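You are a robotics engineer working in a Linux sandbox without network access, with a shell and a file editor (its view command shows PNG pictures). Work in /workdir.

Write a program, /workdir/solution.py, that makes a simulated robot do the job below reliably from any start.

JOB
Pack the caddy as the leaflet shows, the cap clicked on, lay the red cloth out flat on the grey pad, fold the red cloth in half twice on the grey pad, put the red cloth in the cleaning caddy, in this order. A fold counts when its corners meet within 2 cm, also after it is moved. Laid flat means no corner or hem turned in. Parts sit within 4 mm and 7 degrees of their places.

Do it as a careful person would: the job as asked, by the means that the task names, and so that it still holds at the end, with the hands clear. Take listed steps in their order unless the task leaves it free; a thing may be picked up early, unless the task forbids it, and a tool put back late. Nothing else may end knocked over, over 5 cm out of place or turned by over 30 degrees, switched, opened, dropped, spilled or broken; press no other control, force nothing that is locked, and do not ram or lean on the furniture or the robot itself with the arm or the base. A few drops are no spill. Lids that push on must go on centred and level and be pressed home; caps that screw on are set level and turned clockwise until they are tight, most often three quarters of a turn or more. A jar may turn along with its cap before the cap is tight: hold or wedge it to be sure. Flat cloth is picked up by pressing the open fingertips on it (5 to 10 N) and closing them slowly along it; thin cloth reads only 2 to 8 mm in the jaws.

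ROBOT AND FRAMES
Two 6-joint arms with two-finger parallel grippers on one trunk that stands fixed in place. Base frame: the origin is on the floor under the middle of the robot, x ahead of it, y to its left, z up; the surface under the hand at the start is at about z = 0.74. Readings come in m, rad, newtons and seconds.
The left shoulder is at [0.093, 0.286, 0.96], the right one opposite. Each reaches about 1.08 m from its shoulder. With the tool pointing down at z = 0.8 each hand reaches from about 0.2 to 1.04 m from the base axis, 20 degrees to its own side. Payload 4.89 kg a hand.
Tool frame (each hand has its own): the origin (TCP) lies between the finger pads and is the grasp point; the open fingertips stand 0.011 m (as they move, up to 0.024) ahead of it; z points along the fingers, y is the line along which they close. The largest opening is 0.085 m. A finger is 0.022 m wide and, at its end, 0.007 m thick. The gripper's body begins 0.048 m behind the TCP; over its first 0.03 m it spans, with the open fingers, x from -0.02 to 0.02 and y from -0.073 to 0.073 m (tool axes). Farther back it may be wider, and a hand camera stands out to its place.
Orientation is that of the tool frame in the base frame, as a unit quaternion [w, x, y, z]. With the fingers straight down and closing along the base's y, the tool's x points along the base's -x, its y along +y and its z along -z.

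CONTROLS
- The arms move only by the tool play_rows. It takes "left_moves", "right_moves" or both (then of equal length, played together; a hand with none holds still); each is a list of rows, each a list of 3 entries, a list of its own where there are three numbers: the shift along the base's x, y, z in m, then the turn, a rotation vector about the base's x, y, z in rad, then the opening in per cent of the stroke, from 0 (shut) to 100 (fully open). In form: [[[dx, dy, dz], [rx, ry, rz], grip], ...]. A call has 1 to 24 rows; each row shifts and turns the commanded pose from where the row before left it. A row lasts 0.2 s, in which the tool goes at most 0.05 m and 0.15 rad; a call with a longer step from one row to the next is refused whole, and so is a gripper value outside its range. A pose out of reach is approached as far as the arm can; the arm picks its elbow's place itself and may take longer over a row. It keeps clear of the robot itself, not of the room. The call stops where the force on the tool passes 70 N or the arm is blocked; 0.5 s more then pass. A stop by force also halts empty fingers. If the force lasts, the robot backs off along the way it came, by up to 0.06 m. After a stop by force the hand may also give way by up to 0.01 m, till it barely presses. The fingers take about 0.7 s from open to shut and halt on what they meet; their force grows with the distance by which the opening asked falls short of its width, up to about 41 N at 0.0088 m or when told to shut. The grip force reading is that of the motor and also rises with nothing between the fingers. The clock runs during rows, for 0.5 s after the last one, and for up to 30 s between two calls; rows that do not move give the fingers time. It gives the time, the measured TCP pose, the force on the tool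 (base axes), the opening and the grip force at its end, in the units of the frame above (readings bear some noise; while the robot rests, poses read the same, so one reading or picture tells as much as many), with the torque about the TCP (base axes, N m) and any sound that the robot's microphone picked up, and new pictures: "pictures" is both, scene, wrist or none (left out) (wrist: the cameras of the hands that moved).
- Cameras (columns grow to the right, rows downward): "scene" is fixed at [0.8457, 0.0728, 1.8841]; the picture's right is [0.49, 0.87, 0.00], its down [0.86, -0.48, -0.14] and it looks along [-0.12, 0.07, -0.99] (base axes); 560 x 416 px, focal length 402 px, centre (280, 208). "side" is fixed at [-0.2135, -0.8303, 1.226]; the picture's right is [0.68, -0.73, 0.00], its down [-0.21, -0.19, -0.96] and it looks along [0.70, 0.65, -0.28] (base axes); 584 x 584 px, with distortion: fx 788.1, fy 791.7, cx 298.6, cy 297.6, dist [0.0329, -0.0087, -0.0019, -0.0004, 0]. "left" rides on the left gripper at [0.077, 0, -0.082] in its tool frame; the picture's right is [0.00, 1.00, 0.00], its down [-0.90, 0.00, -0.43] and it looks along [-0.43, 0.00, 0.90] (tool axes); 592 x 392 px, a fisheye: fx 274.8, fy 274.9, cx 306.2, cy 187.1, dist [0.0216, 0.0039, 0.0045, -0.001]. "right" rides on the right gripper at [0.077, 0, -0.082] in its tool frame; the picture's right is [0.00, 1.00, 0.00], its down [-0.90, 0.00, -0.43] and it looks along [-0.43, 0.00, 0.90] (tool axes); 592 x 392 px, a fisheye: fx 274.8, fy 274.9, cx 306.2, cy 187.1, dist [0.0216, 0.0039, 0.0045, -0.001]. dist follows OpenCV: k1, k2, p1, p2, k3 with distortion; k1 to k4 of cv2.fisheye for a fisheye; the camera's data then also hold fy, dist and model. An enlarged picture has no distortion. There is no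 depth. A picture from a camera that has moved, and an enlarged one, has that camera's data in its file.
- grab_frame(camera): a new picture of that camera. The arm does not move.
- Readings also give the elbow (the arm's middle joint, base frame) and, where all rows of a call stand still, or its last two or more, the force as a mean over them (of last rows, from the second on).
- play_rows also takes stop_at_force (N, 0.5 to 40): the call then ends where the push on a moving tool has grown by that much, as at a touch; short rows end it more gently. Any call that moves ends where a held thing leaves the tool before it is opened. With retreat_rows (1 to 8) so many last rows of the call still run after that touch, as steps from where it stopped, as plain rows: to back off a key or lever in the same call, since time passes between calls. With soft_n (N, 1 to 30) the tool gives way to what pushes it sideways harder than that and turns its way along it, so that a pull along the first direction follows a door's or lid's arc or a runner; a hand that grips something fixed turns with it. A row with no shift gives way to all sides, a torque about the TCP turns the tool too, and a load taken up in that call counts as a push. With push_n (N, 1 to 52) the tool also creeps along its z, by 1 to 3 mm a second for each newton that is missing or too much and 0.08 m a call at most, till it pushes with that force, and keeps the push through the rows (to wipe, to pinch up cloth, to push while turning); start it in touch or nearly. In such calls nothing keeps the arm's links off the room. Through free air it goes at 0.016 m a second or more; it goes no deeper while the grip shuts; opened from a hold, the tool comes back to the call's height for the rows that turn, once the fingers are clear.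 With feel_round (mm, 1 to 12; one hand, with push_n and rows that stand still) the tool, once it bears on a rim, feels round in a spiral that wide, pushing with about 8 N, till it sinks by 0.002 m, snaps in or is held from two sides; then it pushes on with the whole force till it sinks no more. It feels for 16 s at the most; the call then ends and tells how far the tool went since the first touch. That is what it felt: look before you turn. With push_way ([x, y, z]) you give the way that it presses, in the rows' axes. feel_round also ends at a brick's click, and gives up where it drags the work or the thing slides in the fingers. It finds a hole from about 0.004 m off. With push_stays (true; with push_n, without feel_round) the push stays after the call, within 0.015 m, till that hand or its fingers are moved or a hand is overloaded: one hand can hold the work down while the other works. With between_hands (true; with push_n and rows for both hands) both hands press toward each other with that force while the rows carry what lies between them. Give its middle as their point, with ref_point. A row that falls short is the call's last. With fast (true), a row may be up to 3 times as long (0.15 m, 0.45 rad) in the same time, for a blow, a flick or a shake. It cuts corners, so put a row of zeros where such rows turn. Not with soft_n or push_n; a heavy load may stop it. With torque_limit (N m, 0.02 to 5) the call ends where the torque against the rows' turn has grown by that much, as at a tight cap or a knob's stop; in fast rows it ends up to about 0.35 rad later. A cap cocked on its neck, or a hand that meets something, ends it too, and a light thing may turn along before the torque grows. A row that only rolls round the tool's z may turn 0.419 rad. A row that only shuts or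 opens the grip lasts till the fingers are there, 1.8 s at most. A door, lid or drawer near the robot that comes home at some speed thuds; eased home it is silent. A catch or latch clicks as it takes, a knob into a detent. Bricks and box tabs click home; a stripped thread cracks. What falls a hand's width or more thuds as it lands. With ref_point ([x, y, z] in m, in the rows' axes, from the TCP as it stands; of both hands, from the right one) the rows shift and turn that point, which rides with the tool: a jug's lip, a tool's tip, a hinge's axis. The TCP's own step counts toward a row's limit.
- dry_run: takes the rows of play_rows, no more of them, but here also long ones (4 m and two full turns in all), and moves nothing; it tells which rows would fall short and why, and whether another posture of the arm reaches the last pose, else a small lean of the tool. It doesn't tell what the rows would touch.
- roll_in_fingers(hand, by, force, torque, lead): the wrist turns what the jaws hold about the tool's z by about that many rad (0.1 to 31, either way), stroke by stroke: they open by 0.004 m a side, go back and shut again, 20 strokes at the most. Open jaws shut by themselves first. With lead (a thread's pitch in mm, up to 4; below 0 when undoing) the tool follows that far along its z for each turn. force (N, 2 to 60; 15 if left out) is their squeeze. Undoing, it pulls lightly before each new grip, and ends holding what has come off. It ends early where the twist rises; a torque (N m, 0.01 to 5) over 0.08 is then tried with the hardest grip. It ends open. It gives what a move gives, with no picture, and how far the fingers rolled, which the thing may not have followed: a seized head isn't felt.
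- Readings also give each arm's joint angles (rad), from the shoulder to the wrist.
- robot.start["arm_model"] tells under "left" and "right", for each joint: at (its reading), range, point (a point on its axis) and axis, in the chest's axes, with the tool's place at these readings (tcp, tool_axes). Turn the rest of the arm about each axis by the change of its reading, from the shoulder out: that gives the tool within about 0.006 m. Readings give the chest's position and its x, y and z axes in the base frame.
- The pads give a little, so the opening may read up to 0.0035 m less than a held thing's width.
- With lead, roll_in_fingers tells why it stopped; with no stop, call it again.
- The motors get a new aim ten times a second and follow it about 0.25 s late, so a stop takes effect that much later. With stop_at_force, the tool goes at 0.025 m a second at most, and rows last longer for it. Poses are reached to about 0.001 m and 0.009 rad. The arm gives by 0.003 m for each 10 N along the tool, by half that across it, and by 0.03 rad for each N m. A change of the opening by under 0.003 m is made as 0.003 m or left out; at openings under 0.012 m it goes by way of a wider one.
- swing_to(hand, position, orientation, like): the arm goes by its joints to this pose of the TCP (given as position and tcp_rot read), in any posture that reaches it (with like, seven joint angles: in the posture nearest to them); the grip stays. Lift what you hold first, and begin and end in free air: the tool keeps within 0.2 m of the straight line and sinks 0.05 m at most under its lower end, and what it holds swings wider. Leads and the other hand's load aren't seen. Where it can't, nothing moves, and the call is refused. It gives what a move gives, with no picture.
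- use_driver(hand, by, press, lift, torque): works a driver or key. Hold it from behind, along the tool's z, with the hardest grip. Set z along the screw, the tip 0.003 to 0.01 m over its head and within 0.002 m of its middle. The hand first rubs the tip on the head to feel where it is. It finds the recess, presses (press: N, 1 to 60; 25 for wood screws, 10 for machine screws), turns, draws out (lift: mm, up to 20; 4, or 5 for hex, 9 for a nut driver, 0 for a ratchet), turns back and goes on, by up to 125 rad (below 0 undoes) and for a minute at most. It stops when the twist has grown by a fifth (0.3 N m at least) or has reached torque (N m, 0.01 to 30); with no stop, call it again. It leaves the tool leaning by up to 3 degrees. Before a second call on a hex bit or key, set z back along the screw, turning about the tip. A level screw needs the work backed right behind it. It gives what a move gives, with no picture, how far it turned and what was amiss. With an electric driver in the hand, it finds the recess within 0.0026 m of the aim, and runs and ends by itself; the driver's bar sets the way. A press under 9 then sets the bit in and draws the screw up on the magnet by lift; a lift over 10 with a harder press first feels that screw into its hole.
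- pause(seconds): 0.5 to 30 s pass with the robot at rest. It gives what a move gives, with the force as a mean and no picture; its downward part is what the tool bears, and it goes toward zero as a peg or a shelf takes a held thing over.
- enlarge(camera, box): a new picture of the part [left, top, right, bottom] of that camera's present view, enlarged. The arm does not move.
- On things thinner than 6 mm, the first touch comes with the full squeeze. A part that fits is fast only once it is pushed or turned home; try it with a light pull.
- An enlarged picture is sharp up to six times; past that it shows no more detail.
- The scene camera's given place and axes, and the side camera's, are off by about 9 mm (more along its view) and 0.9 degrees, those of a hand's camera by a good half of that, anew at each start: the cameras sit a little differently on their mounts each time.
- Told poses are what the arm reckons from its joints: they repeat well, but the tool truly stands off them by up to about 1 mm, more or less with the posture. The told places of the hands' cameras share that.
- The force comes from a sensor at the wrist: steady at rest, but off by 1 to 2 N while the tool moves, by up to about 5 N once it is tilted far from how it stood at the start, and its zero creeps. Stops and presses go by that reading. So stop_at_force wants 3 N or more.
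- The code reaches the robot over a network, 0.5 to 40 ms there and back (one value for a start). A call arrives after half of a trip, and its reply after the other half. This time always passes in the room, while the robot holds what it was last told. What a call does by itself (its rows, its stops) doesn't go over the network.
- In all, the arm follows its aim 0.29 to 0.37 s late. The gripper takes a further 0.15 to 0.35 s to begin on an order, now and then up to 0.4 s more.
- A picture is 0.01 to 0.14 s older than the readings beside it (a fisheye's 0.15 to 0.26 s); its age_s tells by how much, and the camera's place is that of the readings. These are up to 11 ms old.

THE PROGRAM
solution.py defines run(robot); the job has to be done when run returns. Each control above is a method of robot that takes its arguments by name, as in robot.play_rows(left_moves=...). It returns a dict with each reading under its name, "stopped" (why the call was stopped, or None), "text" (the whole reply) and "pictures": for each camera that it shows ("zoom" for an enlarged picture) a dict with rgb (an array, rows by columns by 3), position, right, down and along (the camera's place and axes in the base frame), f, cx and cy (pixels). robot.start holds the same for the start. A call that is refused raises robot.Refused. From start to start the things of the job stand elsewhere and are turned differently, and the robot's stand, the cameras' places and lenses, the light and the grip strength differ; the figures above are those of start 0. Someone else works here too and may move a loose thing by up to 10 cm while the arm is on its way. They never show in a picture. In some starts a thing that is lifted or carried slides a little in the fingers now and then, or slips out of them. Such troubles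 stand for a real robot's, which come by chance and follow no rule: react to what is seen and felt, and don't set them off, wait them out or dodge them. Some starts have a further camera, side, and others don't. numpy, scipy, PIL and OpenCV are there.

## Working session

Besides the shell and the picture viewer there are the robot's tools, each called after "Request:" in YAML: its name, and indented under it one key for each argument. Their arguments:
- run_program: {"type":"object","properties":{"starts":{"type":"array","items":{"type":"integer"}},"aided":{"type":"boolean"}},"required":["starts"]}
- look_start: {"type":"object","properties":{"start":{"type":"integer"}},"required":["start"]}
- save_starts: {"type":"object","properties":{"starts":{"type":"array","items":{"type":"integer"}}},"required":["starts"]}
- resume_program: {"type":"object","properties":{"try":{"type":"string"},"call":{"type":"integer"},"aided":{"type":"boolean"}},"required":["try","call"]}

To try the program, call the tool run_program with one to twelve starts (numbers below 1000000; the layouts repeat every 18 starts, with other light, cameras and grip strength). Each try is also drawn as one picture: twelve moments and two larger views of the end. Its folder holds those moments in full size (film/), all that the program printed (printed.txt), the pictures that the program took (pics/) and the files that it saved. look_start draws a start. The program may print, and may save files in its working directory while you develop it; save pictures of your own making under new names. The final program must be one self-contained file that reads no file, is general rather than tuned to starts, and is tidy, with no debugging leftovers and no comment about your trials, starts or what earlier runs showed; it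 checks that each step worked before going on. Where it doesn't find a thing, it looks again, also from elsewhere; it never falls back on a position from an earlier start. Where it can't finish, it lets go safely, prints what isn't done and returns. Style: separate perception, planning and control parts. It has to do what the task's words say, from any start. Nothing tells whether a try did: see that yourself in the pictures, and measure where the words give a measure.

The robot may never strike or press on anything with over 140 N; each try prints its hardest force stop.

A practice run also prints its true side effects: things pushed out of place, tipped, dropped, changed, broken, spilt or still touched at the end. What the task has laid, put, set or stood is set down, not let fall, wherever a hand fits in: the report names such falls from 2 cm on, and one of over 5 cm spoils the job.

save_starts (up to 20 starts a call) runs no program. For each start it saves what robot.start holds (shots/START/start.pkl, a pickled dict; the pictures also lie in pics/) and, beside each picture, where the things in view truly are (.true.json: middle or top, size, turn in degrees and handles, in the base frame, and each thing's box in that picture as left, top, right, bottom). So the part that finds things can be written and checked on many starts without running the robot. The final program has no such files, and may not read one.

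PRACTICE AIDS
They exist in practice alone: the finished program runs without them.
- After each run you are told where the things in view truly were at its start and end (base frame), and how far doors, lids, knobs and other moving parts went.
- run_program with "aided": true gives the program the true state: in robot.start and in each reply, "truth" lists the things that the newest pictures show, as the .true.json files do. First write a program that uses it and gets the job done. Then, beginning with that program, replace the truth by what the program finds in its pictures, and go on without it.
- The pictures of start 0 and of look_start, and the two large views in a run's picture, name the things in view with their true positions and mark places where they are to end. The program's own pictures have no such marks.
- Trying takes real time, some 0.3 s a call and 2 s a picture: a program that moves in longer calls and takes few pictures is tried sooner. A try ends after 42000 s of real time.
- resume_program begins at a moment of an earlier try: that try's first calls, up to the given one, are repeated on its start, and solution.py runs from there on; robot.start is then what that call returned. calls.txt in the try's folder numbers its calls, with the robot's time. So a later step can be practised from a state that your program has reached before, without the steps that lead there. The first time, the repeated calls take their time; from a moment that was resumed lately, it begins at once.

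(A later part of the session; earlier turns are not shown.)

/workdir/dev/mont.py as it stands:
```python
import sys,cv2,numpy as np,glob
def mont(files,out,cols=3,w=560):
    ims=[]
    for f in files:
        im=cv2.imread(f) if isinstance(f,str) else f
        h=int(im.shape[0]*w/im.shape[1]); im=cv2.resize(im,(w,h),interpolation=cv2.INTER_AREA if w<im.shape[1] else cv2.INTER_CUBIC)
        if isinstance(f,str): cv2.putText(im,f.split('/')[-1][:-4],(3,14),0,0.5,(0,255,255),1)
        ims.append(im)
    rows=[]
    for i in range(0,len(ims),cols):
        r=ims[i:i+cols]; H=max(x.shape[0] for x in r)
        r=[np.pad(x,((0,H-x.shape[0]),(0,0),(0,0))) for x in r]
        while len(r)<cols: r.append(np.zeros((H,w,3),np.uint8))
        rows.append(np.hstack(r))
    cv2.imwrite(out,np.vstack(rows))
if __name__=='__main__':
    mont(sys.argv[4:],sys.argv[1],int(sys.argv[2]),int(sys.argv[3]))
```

Request:
run_program:
  starts: [0,3,4,5,8,10]
  aided: true

```text
start 0: the program ran to its end; ended at 354 s after 192 calls; force stops 0; side effects: none; picture: runs/026_start0/film.png
truly, at the start (base frame, m): mister bottle middle [0.941, 0.324, 0.803], turned 94.0 degrees; felt eraser middle [1.09, 0.382, 0.782], turned -89.0 degrees; dusting brush middle [0.65, 0.346, 0.748], turned 19.0 degrees; mister cap middle [0.953, 0.391, 0.756], turned -151.0 degrees; red cloth middle [0.791, 0.266, 0.763], its own corners [[0.757, 0.362, 0.745], [0.829, 0.303, 0.746], [0.745, 0.141, 0.745], [0.738, 0.3, 0.745]], 21% lying open; grey pad top [0.78, 0.015, 0.744], turned -90.0 degrees; cleaning caddy top [0.739, -0.295, 0.746], turned -90.0 degrees; cleaning caddy middle [0.77, -0.295, 0.761], turned -90.0 degrees
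truly, at the end (base frame, m): mister bottle middle [0.941, 0.324, 0.803], turned 94.0 degrees; felt eraser middle [1.09, 0.382, 0.782], turned -89.0 degrees; dusting brush middle [0.65, 0.346, 0.748], turned 19.0 degrees; mister cap middle [0.953, 0.391, 0.756], turned -151.0 degrees; red cloth middle [0.76, 0.046, 0.751], its own corners [[0.641, 0.172, 0.747], [0.869, 0.14, 0.749], [0.896, -0.1, 0.75], [0.669, -0.007, 0.746]], 73% lying open; grey pad top [0.78, 0.015, 0.744], turned -90.0 degrees; cleaning caddy top [0.739, -0.295, 0.746], turned -90.0 degrees

start 3: the program ran to its end; ended at 330 s after 188 calls; force stops 0; side effects: none; picture: runs/026_start3/film.png
truly, at the start (base frame, m): mister bottle middle [0.936, 0.342, 0.803], turned -80.0 degrees; felt eraser middle [0.865, 0.233, 0.782], turned -20.0 degrees; dusting brush middle [0.635, 0.234, 0.748], turned 0.0 degrees; mister cap middle [0.938, 0.273, 0.756], turned 91.0 degrees; red cloth middle [0.752, 0.245, 0.761], its own corners [[0.73, 0.343, 0.741], [0.803, 0.286, 0.745], [0.703, 0.123, 0.745], [0.709, 0.281, 0.741]], 24% lying open; grey pad top [0.78, -0.035, 0.744], turned -90.0 degrees; cleaning caddy top [0.739, -0.345, 0.746], turned -90.0 degrees
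truly, at the end (base frame, m): mister bottle middle [0.936, 0.342, 0.803], turned -80.0 degrees; felt eraser middle [0.865, 0.233, 0.782], turned -20.0 degrees; dusting brush middle [0.635, 0.234, 0.748], turned 0.0 degrees; mister cap middle [0.938, 0.273, 0.756], turned 91.0 degrees; red cloth middle [0.758, -0.011, 0.75], its own corners [[0.892, 0.108, 0.745], [0.883, -0.149, 0.745], [0.621, -0.081, 0.745], [0.624, 0.122, 0.746]], 73% lying open; grey pad top [0.78, -0.035, 0.744], turned -90.0 degrees; cleaning caddy top [0.739, -0.345, 0.746], turned -90.0 degrees

start 4: the program ran to its end; ended at 69 s after 48 calls; force stops 0; side effects: none; picture: runs/026_start4/film.png
truly, at the start (base frame, m): mister bottle middle [0.999, 0.258, 0.803], turned 115.0 degrees; felt eraser middle [0.88, 0.371, 0.782], turned 124.0 degrees; dusting brush middle [0.647, 0.316, 0.748], turned 2.0 degrees; mister cap middle [0.874, 0.462, 0.756], turned 97.0 degrees; red cloth middle [0.792, 0.27, 0.763], its own corners [[0.771, 0.365, 0.745], [0.838, 0.308, 0.743], [0.728, 0.152, 0.745], [0.765, 0.315, 0.785]], 16% lying open; grey pad top [0.78, 0.015, 0.744], turned -90.0 degrees; cleaning caddy top [0.739, -0.295, 0.746], turned -90.0 degrees; cleaning caddy middle [0.77, -0.295, 0.761], turned -90.0 degrees
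truly, at the end (base frame, m): mister bottle middle [0.999, 0.258, 0.803], turned 115.0 degrees; felt eraser middle [0.88, 0.371, 0.782], turned 124.0 degrees; dusting brush middle [0.647, 0.316, 0.748], turned 2.0 degrees; mister cap middle [0.874, 0.462, 0.756], turned 97.0 degrees; red cloth middle [0.792, 0.27, 0.763], its own corners [[0.771, 0.365, 0.745], [0.838, 0.308, 0.743], [0.728, 0.152, 0.745], [0.765, 0.315, 0.785]], 16% lying open; grey pad top [0.78, 0.015, 0.744], turned -90.0 degrees; cleaning caddy top [0.739, -0.295, 0.746], turned -90.0 degrees

start 5: the program ran to its end; ended at 348 s after 188 calls; force stops 0; side effects: none; picture: runs/026_start5/film.png
truly, at the start (base frame, m): mister bottle middle [0.967, 0.272, 0.803], turned -65.0 degrees; felt eraser middle [0.939, 0.184, 0.782], turned 85.0 degrees; dusting brush middle [0.707, 0.253, 0.748], turned -3.0 degrees; mister cap middle [0.895, 0.136, 0.756], turned 79.0 degrees; red cloth middle [0.798, 0.196, 0.758], its own corners [[0.782, 0.296, 0.741], [0.85, 0.235, 0.748], [0.751, 0.074, 0.745], [0.76, 0.241, 0.743]], 24% lying open; grey pad top [0.83, -0.085, 0.744], turned -90.0 degrees; cleaning caddy top [0.789, -0.395, 0.746], turned -90.0 degrees; cleaning caddy middle [0.82, -0.395, 0.761], turned -90.0 degrees
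truly, at the end (base frame, m): mister bottle middle [0.967, 0.272, 0.803], turned -65.0 degrees; felt eraser middle [0.939, 0.184, 0.782], turned 85.0 degrees; dusting brush middle [0.707, 0.253, 0.748], turned -3.0 degrees; mister cap middle [0.936, 0.113, 0.756], turned 109.0 degrees; red cloth middle [0.812, -0.04, 0.75], its own corners [[0.7, -0.027, 0.745], [0.898, 0.029, 0.745], [0.932, -0.094, 0.745], [0.68, -0.175, 0.745]], 66% lying open; grey pad top [0.83, -0.085, 0.744], turned -90.0 degrees; cleaning caddy top [0.789, -0.395, 0.746], turned -90.0 degrees

start 8: the program ran to its end; ended at 410 s after 205 calls; force stops 0; side effects: none; picture: runs/026_start8/film.png
truly, at the start (base frame, m): mister bottle middle [0.982, 0.238, 0.803], turned -127.0 degrees; felt eraser middle [0.891, 0.192, 0.782], turned -32.0 degrees; dusting brush middle [0.643, 0.287, 0.748], turned 11.0 degrees; mister cap middle [0.912, 0.309, 0.756], turned -84.0 degrees; red cloth middle [0.76, 0.238, 0.76], its own corners [[0.737, 0.321, 0.741], [0.808, 0.281, 0.748], [0.702, 0.123, 0.745], [0.725, 0.29, 0.743]], 25% lying open; grey pad top [0.78, -0.035, 0.744], turned -90.0 degrees; cleaning caddy top [0.739, -0.345, 0.746], turned -90.0 degrees
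truly, at the end (base frame, m): mister bottle middle [0.982, 0.238, 0.803], turned -127.0 degrees; felt eraser middle [0.891, 0.192, 0.782], turned -32.0 degrees; dusting brush middle [0.643, 0.287, 0.748], turned 11.0 degrees; mister cap middle [0.912, 0.309, 0.756], turned -84.0 degrees; red cloth middle [0.779, 0.034, 0.754], its own corners [[0.619, 0.136, 0.752], [0.778, -0.044, 0.745], [0.909, -0.022, 0.745], [0.756, -0.059, 0.754]], 45% lying open; grey pad top [0.78, -0.035, 0.744], turned -90.0 degrees; cleaning caddy top [0.739, -0.345, 0.746], turned -90.0 degrees

start 10: the program ran to its end; ended at 383 s after 187 calls; force stops 0; side effects: none; picture: runs/026_start10/film.png
truly, at the start (base frame, m): mister bottle middle [0.904, 0.381, 0.803], turned -39.0 degrees; felt eraser middle [1.005, 0.337, 0.782], turned 83.0 degrees; dusting brush middle [0.634, 0.266, 0.748], turned 2.0 degrees; mister cap middle [0.741, 0.447, 0.756], turned -2.0 degrees; red cloth middle [0.806, 0.258, 0.763], its own corners [[0.811, 0.343, 0.742], [0.863, 0.288, 0.743], [0.719, 0.168, 0.745], [0.787, 0.323, 0.743]], 24% lying open; grey pad top [0.78, 0.015, 0.744], turned -90.0 degrees; cleaning caddy top [0.739, -0.295, 0.746], turned -90.0 degrees; cleaning caddy middle [0.77, -0.295, 0.761], turned -90.0 degrees
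truly, at the end (base frame, m): mister bottle middle [0.904, 0.381, 0.803], turned -39.0 degrees; felt eraser middle [1.005, 0.337, 0.782], turned 83.0 degrees; dusting brush middle [0.634, 0.266, 0.748], turned 2.0 degrees; mister cap middle [0.741, 0.447, 0.756], turned -2.0 degrees; red cloth middle [0.756, 0.031, 0.747], its own corners [[0.72, -0.116, 0.749], [0.714, 0.175, 0.747], [0.886, 0.175, 0.75], [0.871, -0.094, 0.745]], 71% lying open; grey pad top [0.78, 0.015, 0.744], turned -90.0 degrees; cleaning caddy top [0.739, -0.295, 0.746], turned -90.0 degrees
```

```bash
cd /workdir; for s in 0 3 4 5 8 10; do echo "== $s"; grep -v '^    t\|^overview\|^  press\|^  QUAD\|^calib\|^touched' runs/026_start$s/log.txt | cut -c1-230; done; python3 dev/mont.py v/a.png 11 180 $(for s in 0 3 5 8 10; do ls runs/026_start$s/sheet*.png | head -11; done); for s in 0 3 5 8 10; do ls runs/026_start$s/sheet*.png | wc -l; done
```

```text
== 0
{'run': 0.045, 'style': 'along', 'height': 0.001, 'rough': False, 'drag': 0.03, 'pitch': 0.5, 'first': 1}
CHECKPOINT begin t 66.6 pics 13 real 177
SHEET 1 r0 area 0.203 true 0.21 [[757, 362, 745], [829, 303, 746], [745, 141, 745], [738, 300, 745]] hems ['132/93'] t67 real 183
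  PLAN cost 1.7 way [ 1. -0.  0.]  l [0.79  0.318 0.742] yaw 0.00 lean 0.09 draw -21 -> [0.937 0.154 0.745] swing 0.05 lean 0.09 r [0.78  0.172 0.742] yaw 0.00 lean 0.09 draw 21 -> [0.934 0.008 0.745] swing 0.05 lean 0.27
  PINCHED ['l gap 4.8 gf 41', 'r gap 2.4 gf 41']
  HUNG span 0.196 l gap 4.8 gf 40 corner0 in tool [19. 15. 15.] r gap 2.4 gf 41 corner2 in tool [ 55. -26.  68.] [array([-0.1, -1.9,  0.2]), array([0.2, 2.3, 0. ])]
TROUBLE stopped in row 1 (left hand): the held thing left the tool; the commanded pose is now the measured one
SHEET 3 r1 area 0.341 true 0.35 [[939, 244, 741], [873, 195, 754], [856, -46, 745], [814, 56, 746]] hems ['123/87', '84/67', '143/66', '73/60'] t133 real 874
  PLAN cost 1.9 way [-1.  0. -0.]  l [0.942 0.194 0.746] yaw 0.00 lean 0.00 draw -20 -> [0.632 0.179 0.745] swing 0.29 lean 0.00 r [0.875 0.01  0.746] yaw 0.00 lean 0.09 draw 20 -> [ 0.619 -0.015  0.745] swing 0.29 lean 0.00
  PINCHED ['l gap 2.1 gf 41', 'r gap 2.4 gf 42']
  HUNG span 0.318 l gap 2.1 gf 41 corner0 in tool [-66.   3.   5.] r gap 2.4 gf 41 corner2 in tool [ 18. -12.  10.] [array([ 0.7, -2.4, -0.1]), array([-0.9,  2.9,  0.3])]
SHEET 5 r2 area 0.309 true 0.33 [[706, 263, 751], [745, 108, 745], [614, -111, 745], [723, 92, 745]] hems ['265/174', '57/36'] t192 real 1352
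  PLAN cost 2.4 way [ 1. -0.  0.]  l [0.684 0.152 0.746] yaw -2.33 lean 0.18 draw 16 -> [0.929 0.085 0.745] swing -0.08 lean 0.18 r [0.672 0.061 0.746] yaw 1.71 lean 0.18 draw -1 -> [ 0.909 -0.005  0.745] swing -0.08 lean 0.36
  PINCHED ['l gap 2.4 gf 41', 'r gap 2.4 gf 41']
  HUNG span 0.098 l gap 2.4 gf 41 corner1 in tool [-19.  45.  43.] r gap 2.4 gf 41 corner1 in tool [-43. -37.  46.] [array([-0.3, -0.8, -0.9]), array([1.2, 1.8, 0.2])]
SHEET 7 r3 area 0.404 true 0.41 [[947, 202, 743], [944, 24, 745], [884, -78, 747], [749, 17, 751]] hems ['236/182', '104/81', '81/47'] t249 real 1729
  PLAN cost 1.4 way [-1.  0. -0.]  l [0.871 0.138 0.746] yaw 5.59 lean 0.27 draw -21 -> [0.636 0.114 0.745] swing 0.72 lean 0.27 r [0.795 0.054 0.746] yaw -0.70 lean 0.36 draw 21 -> [0.635 0.    0.745] swing 0.72 lean 0.27
  PINCHED ['l gap 2.1 gf 41', 'r gap 2.1 gf 41']
  HUNG span 0.132 l gap 2.4 gf 41 corner0 in tool [42. 59. 21.] r gap 2.1 gf 41 corner3 in tool [-0. 12. 33.] [array([-0.1, -2.5,  0.4]), array([-0.6,  3. ,  0.1])]
SHEET 9 r4 area 0.690 true 0.7 [[613, 203, 746], [854, 168, 750], [888, -60, 754], [662, -36, 751]] hems ['234/202', '213/173', '154/122', '111/59', '56/42'] t301 real 1983
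  PLAN cost 0.5 way [-1.  0. -0.]  l [0.614 0.148 0.746] yaw 6.17 lean 0.18 draw -20 -> [0.63  0.115 0.745] swing -0.13 lean 0.18 r [0.633 0.036 0.746] yaw -6.18 lean 0.18 draw 21 -> [0.635 0.002 0.745] swing -0.13 lean 0.18
  PINCHED ['l gap 3.3 gf 5', 'r gap 2.4 gf 41']
  HUNG span 0.121 l gap 3.6 gf 6 corner0 in tool [12. 10. 11.] r gap 2.4 gf 41 corner3 in tool [23. 18. 63.] [array([ 0.1, -1.3,  0.8]), array([-0.5,  2.6,  0.2])]
SHEET 11 r5 area 0.729 true 0.73 [[641, 172, 747], [869, 140, 749], [896, -100, 750], [669, -7, 746]] hems ['261/219', '211/162', '197/138'] t354 real 2280
== 3
{'run': 0.03, 'style': 'along', 'height': 0.001, 'rough': False, 'drag': 0.03, 'pitch': 0.5, 'first': 0}
CHECKPOINT begin t 66.0 pics 13 real 173
SHEET 1 r0 area 0.229 true 0.24 [[730, 343, 741], [803, 286, 745], [703, 123, 745], [709, 281, 741]] hems ['212/133', '127/94'] t66 real 178
  PLAN cost 1.0 way [-1. -0. -0.]  l [0.704 0.235 0.742] yaw 5.79 lean 0.18 draw -17 -> [0.62  0.066 0.745] swing -0.14 lean 0.18 r [0.717 0.14  0.742] yaw -5.46 lean 0.36 draw 16 -> [ 0.62  -0.03   0.745] swing -0.14 lean 0.36
  PINCHED ['l gap 2.8 gf 10', 'r gap 4.4 gf 21']
  HUNG span 0.145 l gap 2.8 gf 10 corner3 in tool [17.  6. 12.] r gap 4.4 gf 20 corner2 in tool [25.  2. -5.] [array([-0.7, -0.9, -0.2]), array([1. , 2.7, 0.2])]
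SHEET 3 r1 area 0.696 true 0.69 [[857, 152, 746], [879, -90, 745], [598, -67, 745], [619, 136, 745]] hems ['249/219', '225/197', '272/180', '158/112'] t125 real 634
  PLAN cost 0.1 way [-1. -0. -0.]  l [0.613 0.085 0.746] yaw 5.90 lean 0.09 draw -19 -> [0.632 0.068 0.745] swing -0.00 lean 0.09 r [ 0.613 -0.051  0.746] yaw -5.82 lean 0.09 draw 19 -> [ 0.632 -0.069  0.745] swing -0.00 lean 0.09
  PINCHED ['l gap 2.8 gf 6', 'r gap 4.8 gf 34']
  HUNG span 0.156 l gap 2.8 gf 6 corner3 in tool [14.  4. 15.] r gap 5.3 gf 34 corner2 in tool [20.  2.  0.] [array([-0.7, -0.8, -0.7]), array([0.3, 3.5, 0.5])]
SHEET 5 r2 area 0.721 true 0.72 [[871, 105, 748], [896, -121, 745], [610, -84, 745], [633, 120, 745]] hems ['307/227', '246/224', '284/201', '154/149'] t175 real 1030
  PLAN cost 0.1 way [1. 0. 0.]  l [0.866 0.082 0.746] yaw -1.45 lean 0.00 draw -1 -> [0.91  0.07  0.745] swing -0.05 lean 0.09 r [ 0.876 -0.082  0.746] yaw 0.07 lean 0.00 draw 21 -> [ 0.912 -0.094  0.745] swing -0.05 lean 0.00
  PINCHED ['l gap 3.9 gf 34', 'r gap 2.1 gf 5']
  HUNG span 0.182 l gap 3.9 gf 34 corner0 in tool [17. -1.  2.] r gap 2.1 gf 7 corner1 in tool [ -3. -46.  13.] [array([-0.2, -1.7,  0.5]), array([0.4, 1.1, 0.2])]
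SHEET 7 r3 area 0.704 true 0.71 [[917, 93, 745], [903, -153, 745], [652, -65, 745], [688, 141, 746]] hems ['248/230', '235/201', '245/164', '213/155'] t228 real 1456
  PLAN cost 0.3 way [-1. -0. -0.]  l [0.689 0.088 0.746] yaw 6.01 lean 0.18 draw -21 -> [0.636 0.072 0.745] swing 0.14 lean 0.18 r [ 0.673 -0.053  0.746] yaw -0.12 lean 0.00 draw 21 -> [ 0.639 -0.071  0.745] swing 0.14 lean 0.00
  PINCHED ['l gap 2.3 gf 34', 'r gap 3.7 gf 11']
  HUNG span 0.165 l gap 2.3 gf 34 corner3 in tool [16.  7. 12.] r gap 3.7 gf 11 corner2 in tool [13.  1.  2.] [array([-0.8, -0.8, -0.6]), array([0. , 3.7, 0.9])]
SHEET 9 r4 area 0.737 true 0.74 [[901, 100, 745], [897, -148, 745], [626, -78, 745], [625, 122, 745]] hems ['242/221', '280/183', '172/147', '227/117', '61/48', '80/31'] t280 real 1726
  PLAN cost 0.4 way [-1. -0. -0.]  l [0.636 0.07  0.746] yaw 6.19 lean 0.18 draw -21 -> [0.636 0.071 0.745] swing -0.02 lean 0.18 r [ 0.638 -0.066  0.746] yaw -6.13 lean 0.18 draw 21 -> [ 0.635 -0.064  0.745] swing -0.02 lean 0.18
  PINCHED ['l gap 2.8 gf 7', 'r gap 3.9 gf 34']
  HUNG span 0.152 l gap 2.8 gf 7 corner3 in tool [ 3. 19.  4.] r gap 3.9 gf 34 corner2 in tool [15.  1. -1.] [array([-1.2, -1.4, -1. ]), array([0.2, 4.4, 0.4])]
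SHEET 11 r5 area 0.738 true 0.73 [[892, 108, 745], [883, -149, 745], [621, -81, 745], [624, 122, 746]] hems ['245/216', '179/124', '279/122', '190/112', '106/64'] t330 real 1990
== 4
{'run': 0.03, 'style': 'beak', 'height': 0.001, 'rough': False, 'drag': 0.03, 'pitch': 0.5, 'first': 1}
CHECKPOINT begin t 66.3 pics 13 real 170
Traceback (most recent call last):
  File "solution.py", line 2681, in run
    cloth_job(Folder(rig, room, survey))
    ~~~~~~~~~^^^^^^^^^^^^^^^^^^^^^^^^^^^
  File "solution.py", line 2658, in cloth_job
    q = quad_seen(f, 'r%d' % k)
  File "solution.py", line 2638, in quad_seen
    sheet = f.inspect(); q = Quad(sheet); sheet_seen(f.rig, sheet, tag); f.sheet = sheet; f.shown = NSHEET[0]
  File "solution.py", line 2356, in inspect
    sheet = self.survey.cloth()
  File "solution.py", line 2026, in cloth
    raise Trouble("the cloth is not to be seen")
<run_path>.Trouble: the cloth is not to be seen

== 5
{'run': 0.06, 'style': 'along', 'height': 0.001, 'rough': False, 'drag': 0.03, 'pitch': 0.5, 'first': 1}
CHECKPOINT begin t 62.1 pics 12 real 166
SHEET 1 r0 area 0.231 true 0.24 [[782, 296, 741], [850, 235, 748], [751, 74, 745], [760, 241, 743]] hems ['189/131'] t62 real 171
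  PLAN cost 1.3 way [-1.  0. -0.]  l [0.749 0.199 0.742] yaw 5.64 lean 0.45 draw -15 -> [0.665 0.028 0.745] swing -0.14 lean 0.27 r [0.771 0.117 0.742] yaw -6.17 lean 0.09 draw 21 -> [ 0.676 -0.056  0.745] swing -0.14 lean 0.36
  PINCHED ['l gap 2.0 gf 41', 'r gap 0.0 gf 33']
  PINCHED ['l gap 2.0 gf 41', 'r gap 3.3 gf 41']
  HUNG span 0.155 l gap 2.0 gf 41 corner3 in tool [13.  8.  9.] r gap 3.5 gf 41 corner2 in tool [26.  4. 10.] [array([ 1.2, -1.6,  0.1]), array([-1.1,  1.7, -0.6])]
SHEET 3 r1 area 0.644 true 0.64 [[925, 93, 745], [929, -41, 766], [658, -79, 745], [651, 105, 744]] hems ['245/199', '231/157', '128/84', '84/50'] t128 real 713
  PLAN cost 1.7 way [-1.  0. -0.]  l [0.879 0.079 0.746] yaw 4.69 lean 0.27 draw -21 -> [0.688 0.011 0.745] swing 1.60 lean 0.27 r [0.762 0.083 0.746] yaw -1.60 lean 0.27 draw 21 -> [ 0.687 -0.106  0.745] swing 1.60 lean 0.27
  PINCHED ['l gap 2.0 gf 41', 'r gap 2.0 gf 41']
  HUNG span 0.134 l gap 2.0 gf 40 corner0 in tool [19.  9. 10.] r gap 2.4 gf 41 corner3 in tool [31. 42. 57.] [array([ 0.6, -1.4,  0.4]), array([-0.8,  1.8, -0.3])]
SHEET 5 r2 area 0.766 true 0.76 [[669, 63, 746], [964, 42, 745], [922, -154, 745], [749, -74, 745]] hems ['302/289', '298/205', '190/180', '64/47'] t181 real 1063
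  PLAN cost 1.5 way [-1.  0. -0.]  l [0.883 0.034 0.746] yaw 4.62 lean 0.18 draw -21 -> [ 0.7   -0.005  0.745] swing 1.65 lean 0.18 r [0.747 0.046 0.746] yaw -1.64 lean 0.27 draw 21 -> [ 0.7   -0.141  0.745] swing 1.65 lean 0.27
  PINCHED ['l gap 2.4 gf 40', 'r gap 1.5 gf 41']
  HUNG span 0.162 l gap 2.4 gf 41 corner1 in tool [26. -3. 33.] r gap 1.5 gf 41 corner0 in tool [ 37. -10.  19.] [array([ 0.3, -1.5,  0.7]), array([-0.2,  2.1, -0.9])]
SHEET 7 r3 area 0.806 true 0.8 [[704, -153, 745], [718, -11, 747], [935, 20, 745], [967, -190, 746]] hems ['246/211', '231/198', '201/186', '162/126'] t235 real 1476
  PLAN cost 2.7 way [ 1. -0.  0.]  l [0.917 0.002 0.746] yaw 2.34 lean 0.27 draw 14 -> [0.946 0.023 0.745] swing -0.05 lean 0.27 r [ 0.95  -0.129  0.746] yaw 0.03 lean 0.18 draw 21 -> [ 0.973 -0.108  0.745] swing -0.05 lean 0.27
  PINCHED ['l gap 1.5 gf 40', 'r gap 2.4 gf 41']
  HUNG span 0.148 l gap 1.5 gf 40 corner2 in tool [-31. -24.  49.] r gap 2.4 gf 41 corner3 in tool [-8. -9. 32.] [array([ 0.6, -2.4,  0.1]), array([-0.7,  1.6,  0.1])]
SHEET 9 r4 area 0.837 true 0.82 [[710, -135, 745], [733, 118, 741], [918, 67, 754], [993, -162, 749]] hems ['252/235', '271/225', '213/123', '120/98'] t291 real 1726
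  PLAN cost 1.7 way [-1.  0. -0.]  l [ 0.814 -0.148  0.746] yaw 1.52 lean 0.27 draw -21 -> [0.689 0.006 0.745] swing -1.55 lean 0.27 r [ 0.928 -0.15   0.746] yaw -4.71 lean 0.27 draw 21 -> [ 0.689 -0.108  0.745] swing -1.55 lean 0
  PINCHED ['l gap 2.0 gf 41', 'r gap 2.0 gf 41']
  HUNG span 0.131 l gap 2.0 gf 41 corner0 in tool [ 37. -23.  42.] r gap 2.0 gf 40 corner3 in tool [ 14. -26.   1.] [array([ 0.3, -2.6,  0.5]), array([-0.2,  2.1, -1.2])]
SHEET 11 r5 area 0.657 true 0.66 [[700, -27, 745], [898, 29, 745], [932, -94, 745], [680, -175, 745]] hems ['204/189', '238/147', '163/131', '262/130'] t347 real 2011
== 8
{'run': 0.045, 'style': 'beak', 'height': 0.001, 'rough': False, 'drag': 0.03, 'pitch': 0.0, 'first': 1}
CHECKPOINT begin t 66.8 pics 13 real 175
SHEET 1 r0 area 0.241 true 0.25 [[737, 321, 741], [808, 281, 748], [702, 123, 745], [725, 290, 743]] hems ['228/132', '94/48'] t67 real 179
  PLAN cost 0.7 way [-1. -0. -0.]  l [0.725 0.245 0.742] yaw 4.76 lean 0.09 draw 0 -> [0.643 0.064 0.745] swing -0.05 lean 0.09 r [0.728 0.139 0.742] yaw -4.86 lean 0.18 draw 4 -> [ 0.641 -0.042  0.745] swing -0.05 lean 0.18
  PINCHED ['l gap 1.1 gf 34', 'r gap 3.2 gf 3']
  PINCHED ['l gap 0.0 gf 28', 'r gap 3.2 gf 3']
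  PINCHED ['l gap 2.1 gf 34', 'r gap 2.9 gf 34']
  HUNG span 0.220 l gap 2.1 gf 34 corner3 in tool [-58. -41.  71.] r gap 2.9 gf 34 corner2 in tool [71.  3. 10.] [array([-0.3, -3.9,  0.2]), array([0.4, 2.1, 0.8])]
SHEET 3 r1 area 0.735 true 0.74 [[730, 105, 745], [890, -23, 746], [655, -178, 753], [697, 55, 749]] hems ['283/247', '220/204', '166/94'] t162 real 1151
  PLAN cost 0.9 way [1. 0. 0.]  l [ 0.836 -0.038  0.746] yaw -3.33 lean 0.00 draw 15 -> [0.912 0.069 0.745] swing 0.97 lean 0.09 r [ 0.695 -0.134  0.746] yaw 1.24 lean 0.00 draw -13 -> [ 0.912 -0.101  0.745] swing 0.97 lean 0.00
  PINCHED ['l gap 0.0 gf 0', 'r gap 3.2 gf 5']
  PINCHED ['l gap 2.1 gf 34', 'r gap 3.2 gf 5']
  HUNG span 0.171 l gap 2.1 gf 34 corner1 in tool [49. 16.  7.] r gap 3.2 gf 6 corner2 in tool [ 29.  27. -20.] [array([ 0.6, -1.6,  0.4]), array([0.2, 2. , 0.4])]
SHEET 5 r2 area 0.839 true 0.84 [[708, 108, 745], [955, 114, 745], [933, -159, 754], [661, -117, 745]] hems ['276/257', '281/244', '274/243', '181/142'] t232 real 1619
  PLAN cost 0.6 way [1. 0. 0.]  l [0.929 0.064 0.746] yaw -2.63 lean 0.18 draw 18 -> [0.913 0.07  0.745] swing 0.06 lean 0.09 r [ 0.919 -0.101  0.746] yaw 2.35 lean 0.09 draw -16 -> [ 0.914 -0.095  0.745] swing 0.06 lean 0.09
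  PINCHED ['l gap 2.5 gf 7', 'r gap 3.2 gf 8']
  HUNG span 0.175 l gap 2.5 gf 8 corner1 in tool [ 41. -12.  -2.] r gap 3.2 gf 8 corner2 in tool [ 29.  30. -13.] [array([ 0.4, -1.9,  0.1]), array([ 1.2,  1.5, -0.1])]
SHEET 7 r3 area 0.864 true 0.86 [[712, 116, 745], [943, 125, 745], [939, -155, 753], [681, -130, 745]] hems ['284/264', '296/243', '250/224', '96/67', '116/66'] t292 real 1861
  PLAN cost 0.6 way [1. 0. 0.]  l [0.923 0.073 0.746] yaw -2.47 lean 0.18 draw 16 -> [0.911 0.071 0.745] swing 0.01 lean 0.09 r [ 0.921 -0.1    0.746] yaw 2.49 lean 0.09 draw -17 -> [ 0.911 -0.102  0.745] swing 0.01 lean 0.00
  PINCHED ['l gap 2.1 gf 5', 'r gap 2.9 gf 9']
  HUNG span 0.189 l gap 2.1 gf 5 corner1 in tool [ 20. -15.  40.] r gap 3.2 gf 9 corner2 in tool [ 15.  29. -20.] [array([ 0.5, -1.4,  0.4]), array([0.7, 1.8, 0.4])]
SHEET 9 r4 area 0.897 true 0.9 [[657, 134, 745], [921, 122, 745], [935, -158, 754], [675, -139, 745]] hems ['278/272', '262/232', '231/223', '220/211'] t357 real 2113
  PLAN cost 0.4 way [-1. -0. -0.]  l [0.675 0.079 0.746] yaw 5.48 lean 0.00 draw -14 -> [0.649 0.068 0.745] swing -0.01 lean 0.00 r [ 0.677 -0.083  0.746] yaw -2.33 lean 0.00 draw -15 -> [ 0.649 -0.095  0.745] swing -0.01 lean 0.0
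  PINCHED ['l gap 2.5 gf 4', 'r gap 1.5 gf 34']
TROUBLE the cloth has slipped from the fingers
SHEET 10 r5 area 0.450 true 0.45 [[619, 136, 752], [778, -44, 745], [909, -22, 745], [756, -59, 754]] hems ['264/254', '98/37', '63/35'] t409 real 2459
== 10
{'run': 0.03, 'style': 'across', 'height': 0.001, 'rough': False, 'drag': 0.03, 'pitch': 0.5, 'first': 0}
CHECKPOINT begin t 66.9 pics 13 real 173
SHEET 1 r0 area 0.242 true 0.24 [[811, 343, 742], [863, 288, 743], [719, 168, 745], [787, 323, 743]] hems ['193/131', '143/49'] t67 real 177
  PLAN cost 1.2 way [-1. -0. -0.]  l [0.787 0.274 0.741] yaw 3.70 lean 0.18 draw 13 -> [0.644 0.117 0.744] swing 0.32 lean 0.18 r [0.757 0.189 0.741] yaw 1.53 lean 0.18 draw -6 -> [0.643 0.027 0.744] swing 0.32 lean 0.18
  PINCHED ['l gap 2.3 gf 15', 'r gap 3.6 gf 9']
  HUNG span 0.152 l gap 2.3 gf 15 corner3 in tool [25. -2. 13.] r gap 3.6 gf 8 corner2 in tool [30. 61. -6.] [array([-0.2, -0.7,  0.4]), array([-0.7,  0.9, -0.4])]
SHEET 3 r1 area 0.651 true 0.65 [[896, 149, 745], [858, -8, 745], [661, -17, 745], [614, 172, 750]] hems ['288/263', '229/170', '182/166', '92/84'] t126 real 645
  PLAN cost 1.4 way [-1. -0. -0.]  l [0.865 0.124 0.745] yaw -0.06 lean 0.00 draw 0 -> [0.66  0.144 0.744] swing 1.66 lean 0.00 r [0.638 0.144 0.745] yaw -0.20 lean 0.00 draw 3 -> [ 0.658 -0.084  0.744] swing 1.66 lean 0.00
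  PINCHED ['l gap 2.3 gf 8', 'r gap 2.9 gf 5']
  HUNG span 0.236 l gap 2.3 gf 8 corner0 in tool [-22.  14.  12.] r gap 2.9 gf 5 corner3 in tool [25. 20. -2.] [array([-1.2, -1.2,  1. ]), array([-0.2,  2.1, -0.7])]
SHEET 5 r2 area 0.900 true 0.91 [[634, 159, 745], [912, 167, 745], [910, -122, 745], [629, -112, 756]] hems ['288/268', '292/264', '281/256', '225/131'] t187 real 1076
  PLAN cost 1.4 way [-1. -0. -0.]  l [0.879 0.143 0.745] yaw -0.05 lean 0.00 draw -1 -> [0.661 0.14  0.744] swing 1.58 lean 0.00 r [0.666 0.141 0.745] yaw 0.25 lean 0.00 draw -5 -> [ 0.666 -0.074  0.744] swing 1.58 lean 0.00
  PINCHED ['l gap 2.9 gf 8', 'r gap 2.3 gf 14']
  HUNG span 0.228 l gap 2.3 gf 7 corner1 in tool [-28.   6.  16.] r gap 2.3 gf 14 corner0 in tool [32.  2. -6.] [array([-0.4, -1.4,  0.6]), array([-0.6,  2.1, -0.2])]
SHEET 7 r3 area 0.865 true 0.86 [[680, -114, 747], [686, 173, 745], [914, 180, 746], [908, -113, 757]] hems ['294/274', '257/253', '252/247', '190/175'] t248 real 1543
  PLAN cost 0.6 way [1. 0. 0.]  l [0.884 0.15  0.745] yaw 1.62 lean 0.00 draw 1 -> [0.896 0.144 0.744] swing 0.00 lean 0.00 r [ 0.885 -0.082  0.745] yaw 1.57 lean 0.00 draw 0 -> [ 0.898 -0.087  0.744] swing 0.00 lean 0.00
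  PINCHED ['l gap 2.1 gf 43', 'r gap 2.3 gf 9']
  HUNG span 0.231 l gap 2.1 gf 44 corner2 in tool [-27.  -2.  -1.] r gap 2.3 gf 9 corner3 in tool [ 29. -18.   7.] [array([ 0. , -1. ,  0.6]), array([-0.6,  2.6,  0.2])]
SHEET 9 r4 area 0.795 true 0.79 [[682, -124, 745], [681, 167, 745], [916, 162, 764], [903, -90, 745]] hems ['307/271', '261/223', '253/181', '195/174'] t312 real 1854
  PLAN cost 0.6 way [-1. -0. -0.]  l [0.695 0.144 0.745] yaw 4.71 lean 0.00 draw -0 -> [0.662 0.149 0.744] swing 0.01 lean 0.00 r [ 0.696 -0.1    0.745] yaw -1.50 lean 0.00 draw 1 -> [ 0.665 -0.094  0.744] swing 0.01 lean 0.00
  PINCHED ['l gap 2.9 gf 4', 'r gap 2.9 gf 8']
  HUNG span 0.252 l gap 2.9 gf 5 corner1 in tool [24. -8. 37.] r gap 2.9 gf 7 corner0 in tool [-22. -19.  37.] [array([-0.1, -1.9,  1.3]), array([-0.5,  2.3, -0.3])]
SHEET 11 r5 area 0.720 true 0.71 [[720, -116, 749], [714, 175, 747], [886, 175, 750], [871, -94, 745]] hems ['298/286', '233/216', '208/189', '300/148'] t382 real 2258
11
11
11
10
11
```

```bash
cd /workdir; ls; ls runs | tail -20; wc -l dev/src/*.py; ls runs/026_start10
```

```text
dev
pics
runs
shots
solution.py
start0
v
013_start8
013_start9
014_start13
015_start13
016_start13
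017_start13
018_start13
019_start13
020_start13
021_start13
022_start13
023_start13
024_start13
025_start13
026_start0
026_start10
026_start3
026_start4
026_start5
026_start8
    26 dev/src/00_head.py
   110 dev/src/10_geom.py
   181 dev/src/20_camera.py
   137 dev/src/25_edges.py
   180 dev/src/30_fixtures.py
   256 dev/src/35_parts.py
   155 dev/src/40_cloth.py
   125 dev/src/50_kin.py
   121 dev/src/55_room.py
   146 dev/src/57_grasps.py
   319 dev/src/60_holds.py
   137 dev/src/70_ctl.py
   225 dev/src/72_survey.py
   194 dev/src/75_pack.py
   181 dev/src/80_fold.py
  2493 total
calls.txt
cp_begin.pkl
film
film.png
log.txt
pics
printed.txt
sheet01.pkl
sheet01.png
sheet02.png
sheet03.pkl
sheet03.png
sheet04.png
sheet05.pkl
sheet05.png
sheet06.png
sheet07.pkl
sheet07.png
sheet08.png
sheet09.pkl
sheet09.png
sheet10.png
sheet11.pkl
sheet11.png
solution.py
tip02_001_l_down.png
tip02_002_r_down.png
tip02_003_l_up.png
tip02_004_r_up.png
tip04_005_l_down.png
tip04_006_r_down.png
tip04_007_l_up.png
tip04_008_r_up.png
tip06_009_l_down.png
tip06_010_r_down.png
tip06_011_l_up.png
tip06_012_r_up.png
tip08_013_l_down.png
tip08_014_r_down.png
tip08_015_l_up.png
tip08_016_r_up.png
tip10_017_l_down.png
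tip10_018_r_down.png
tip10_019_l_up.png
tip10_020_r_up.png
```

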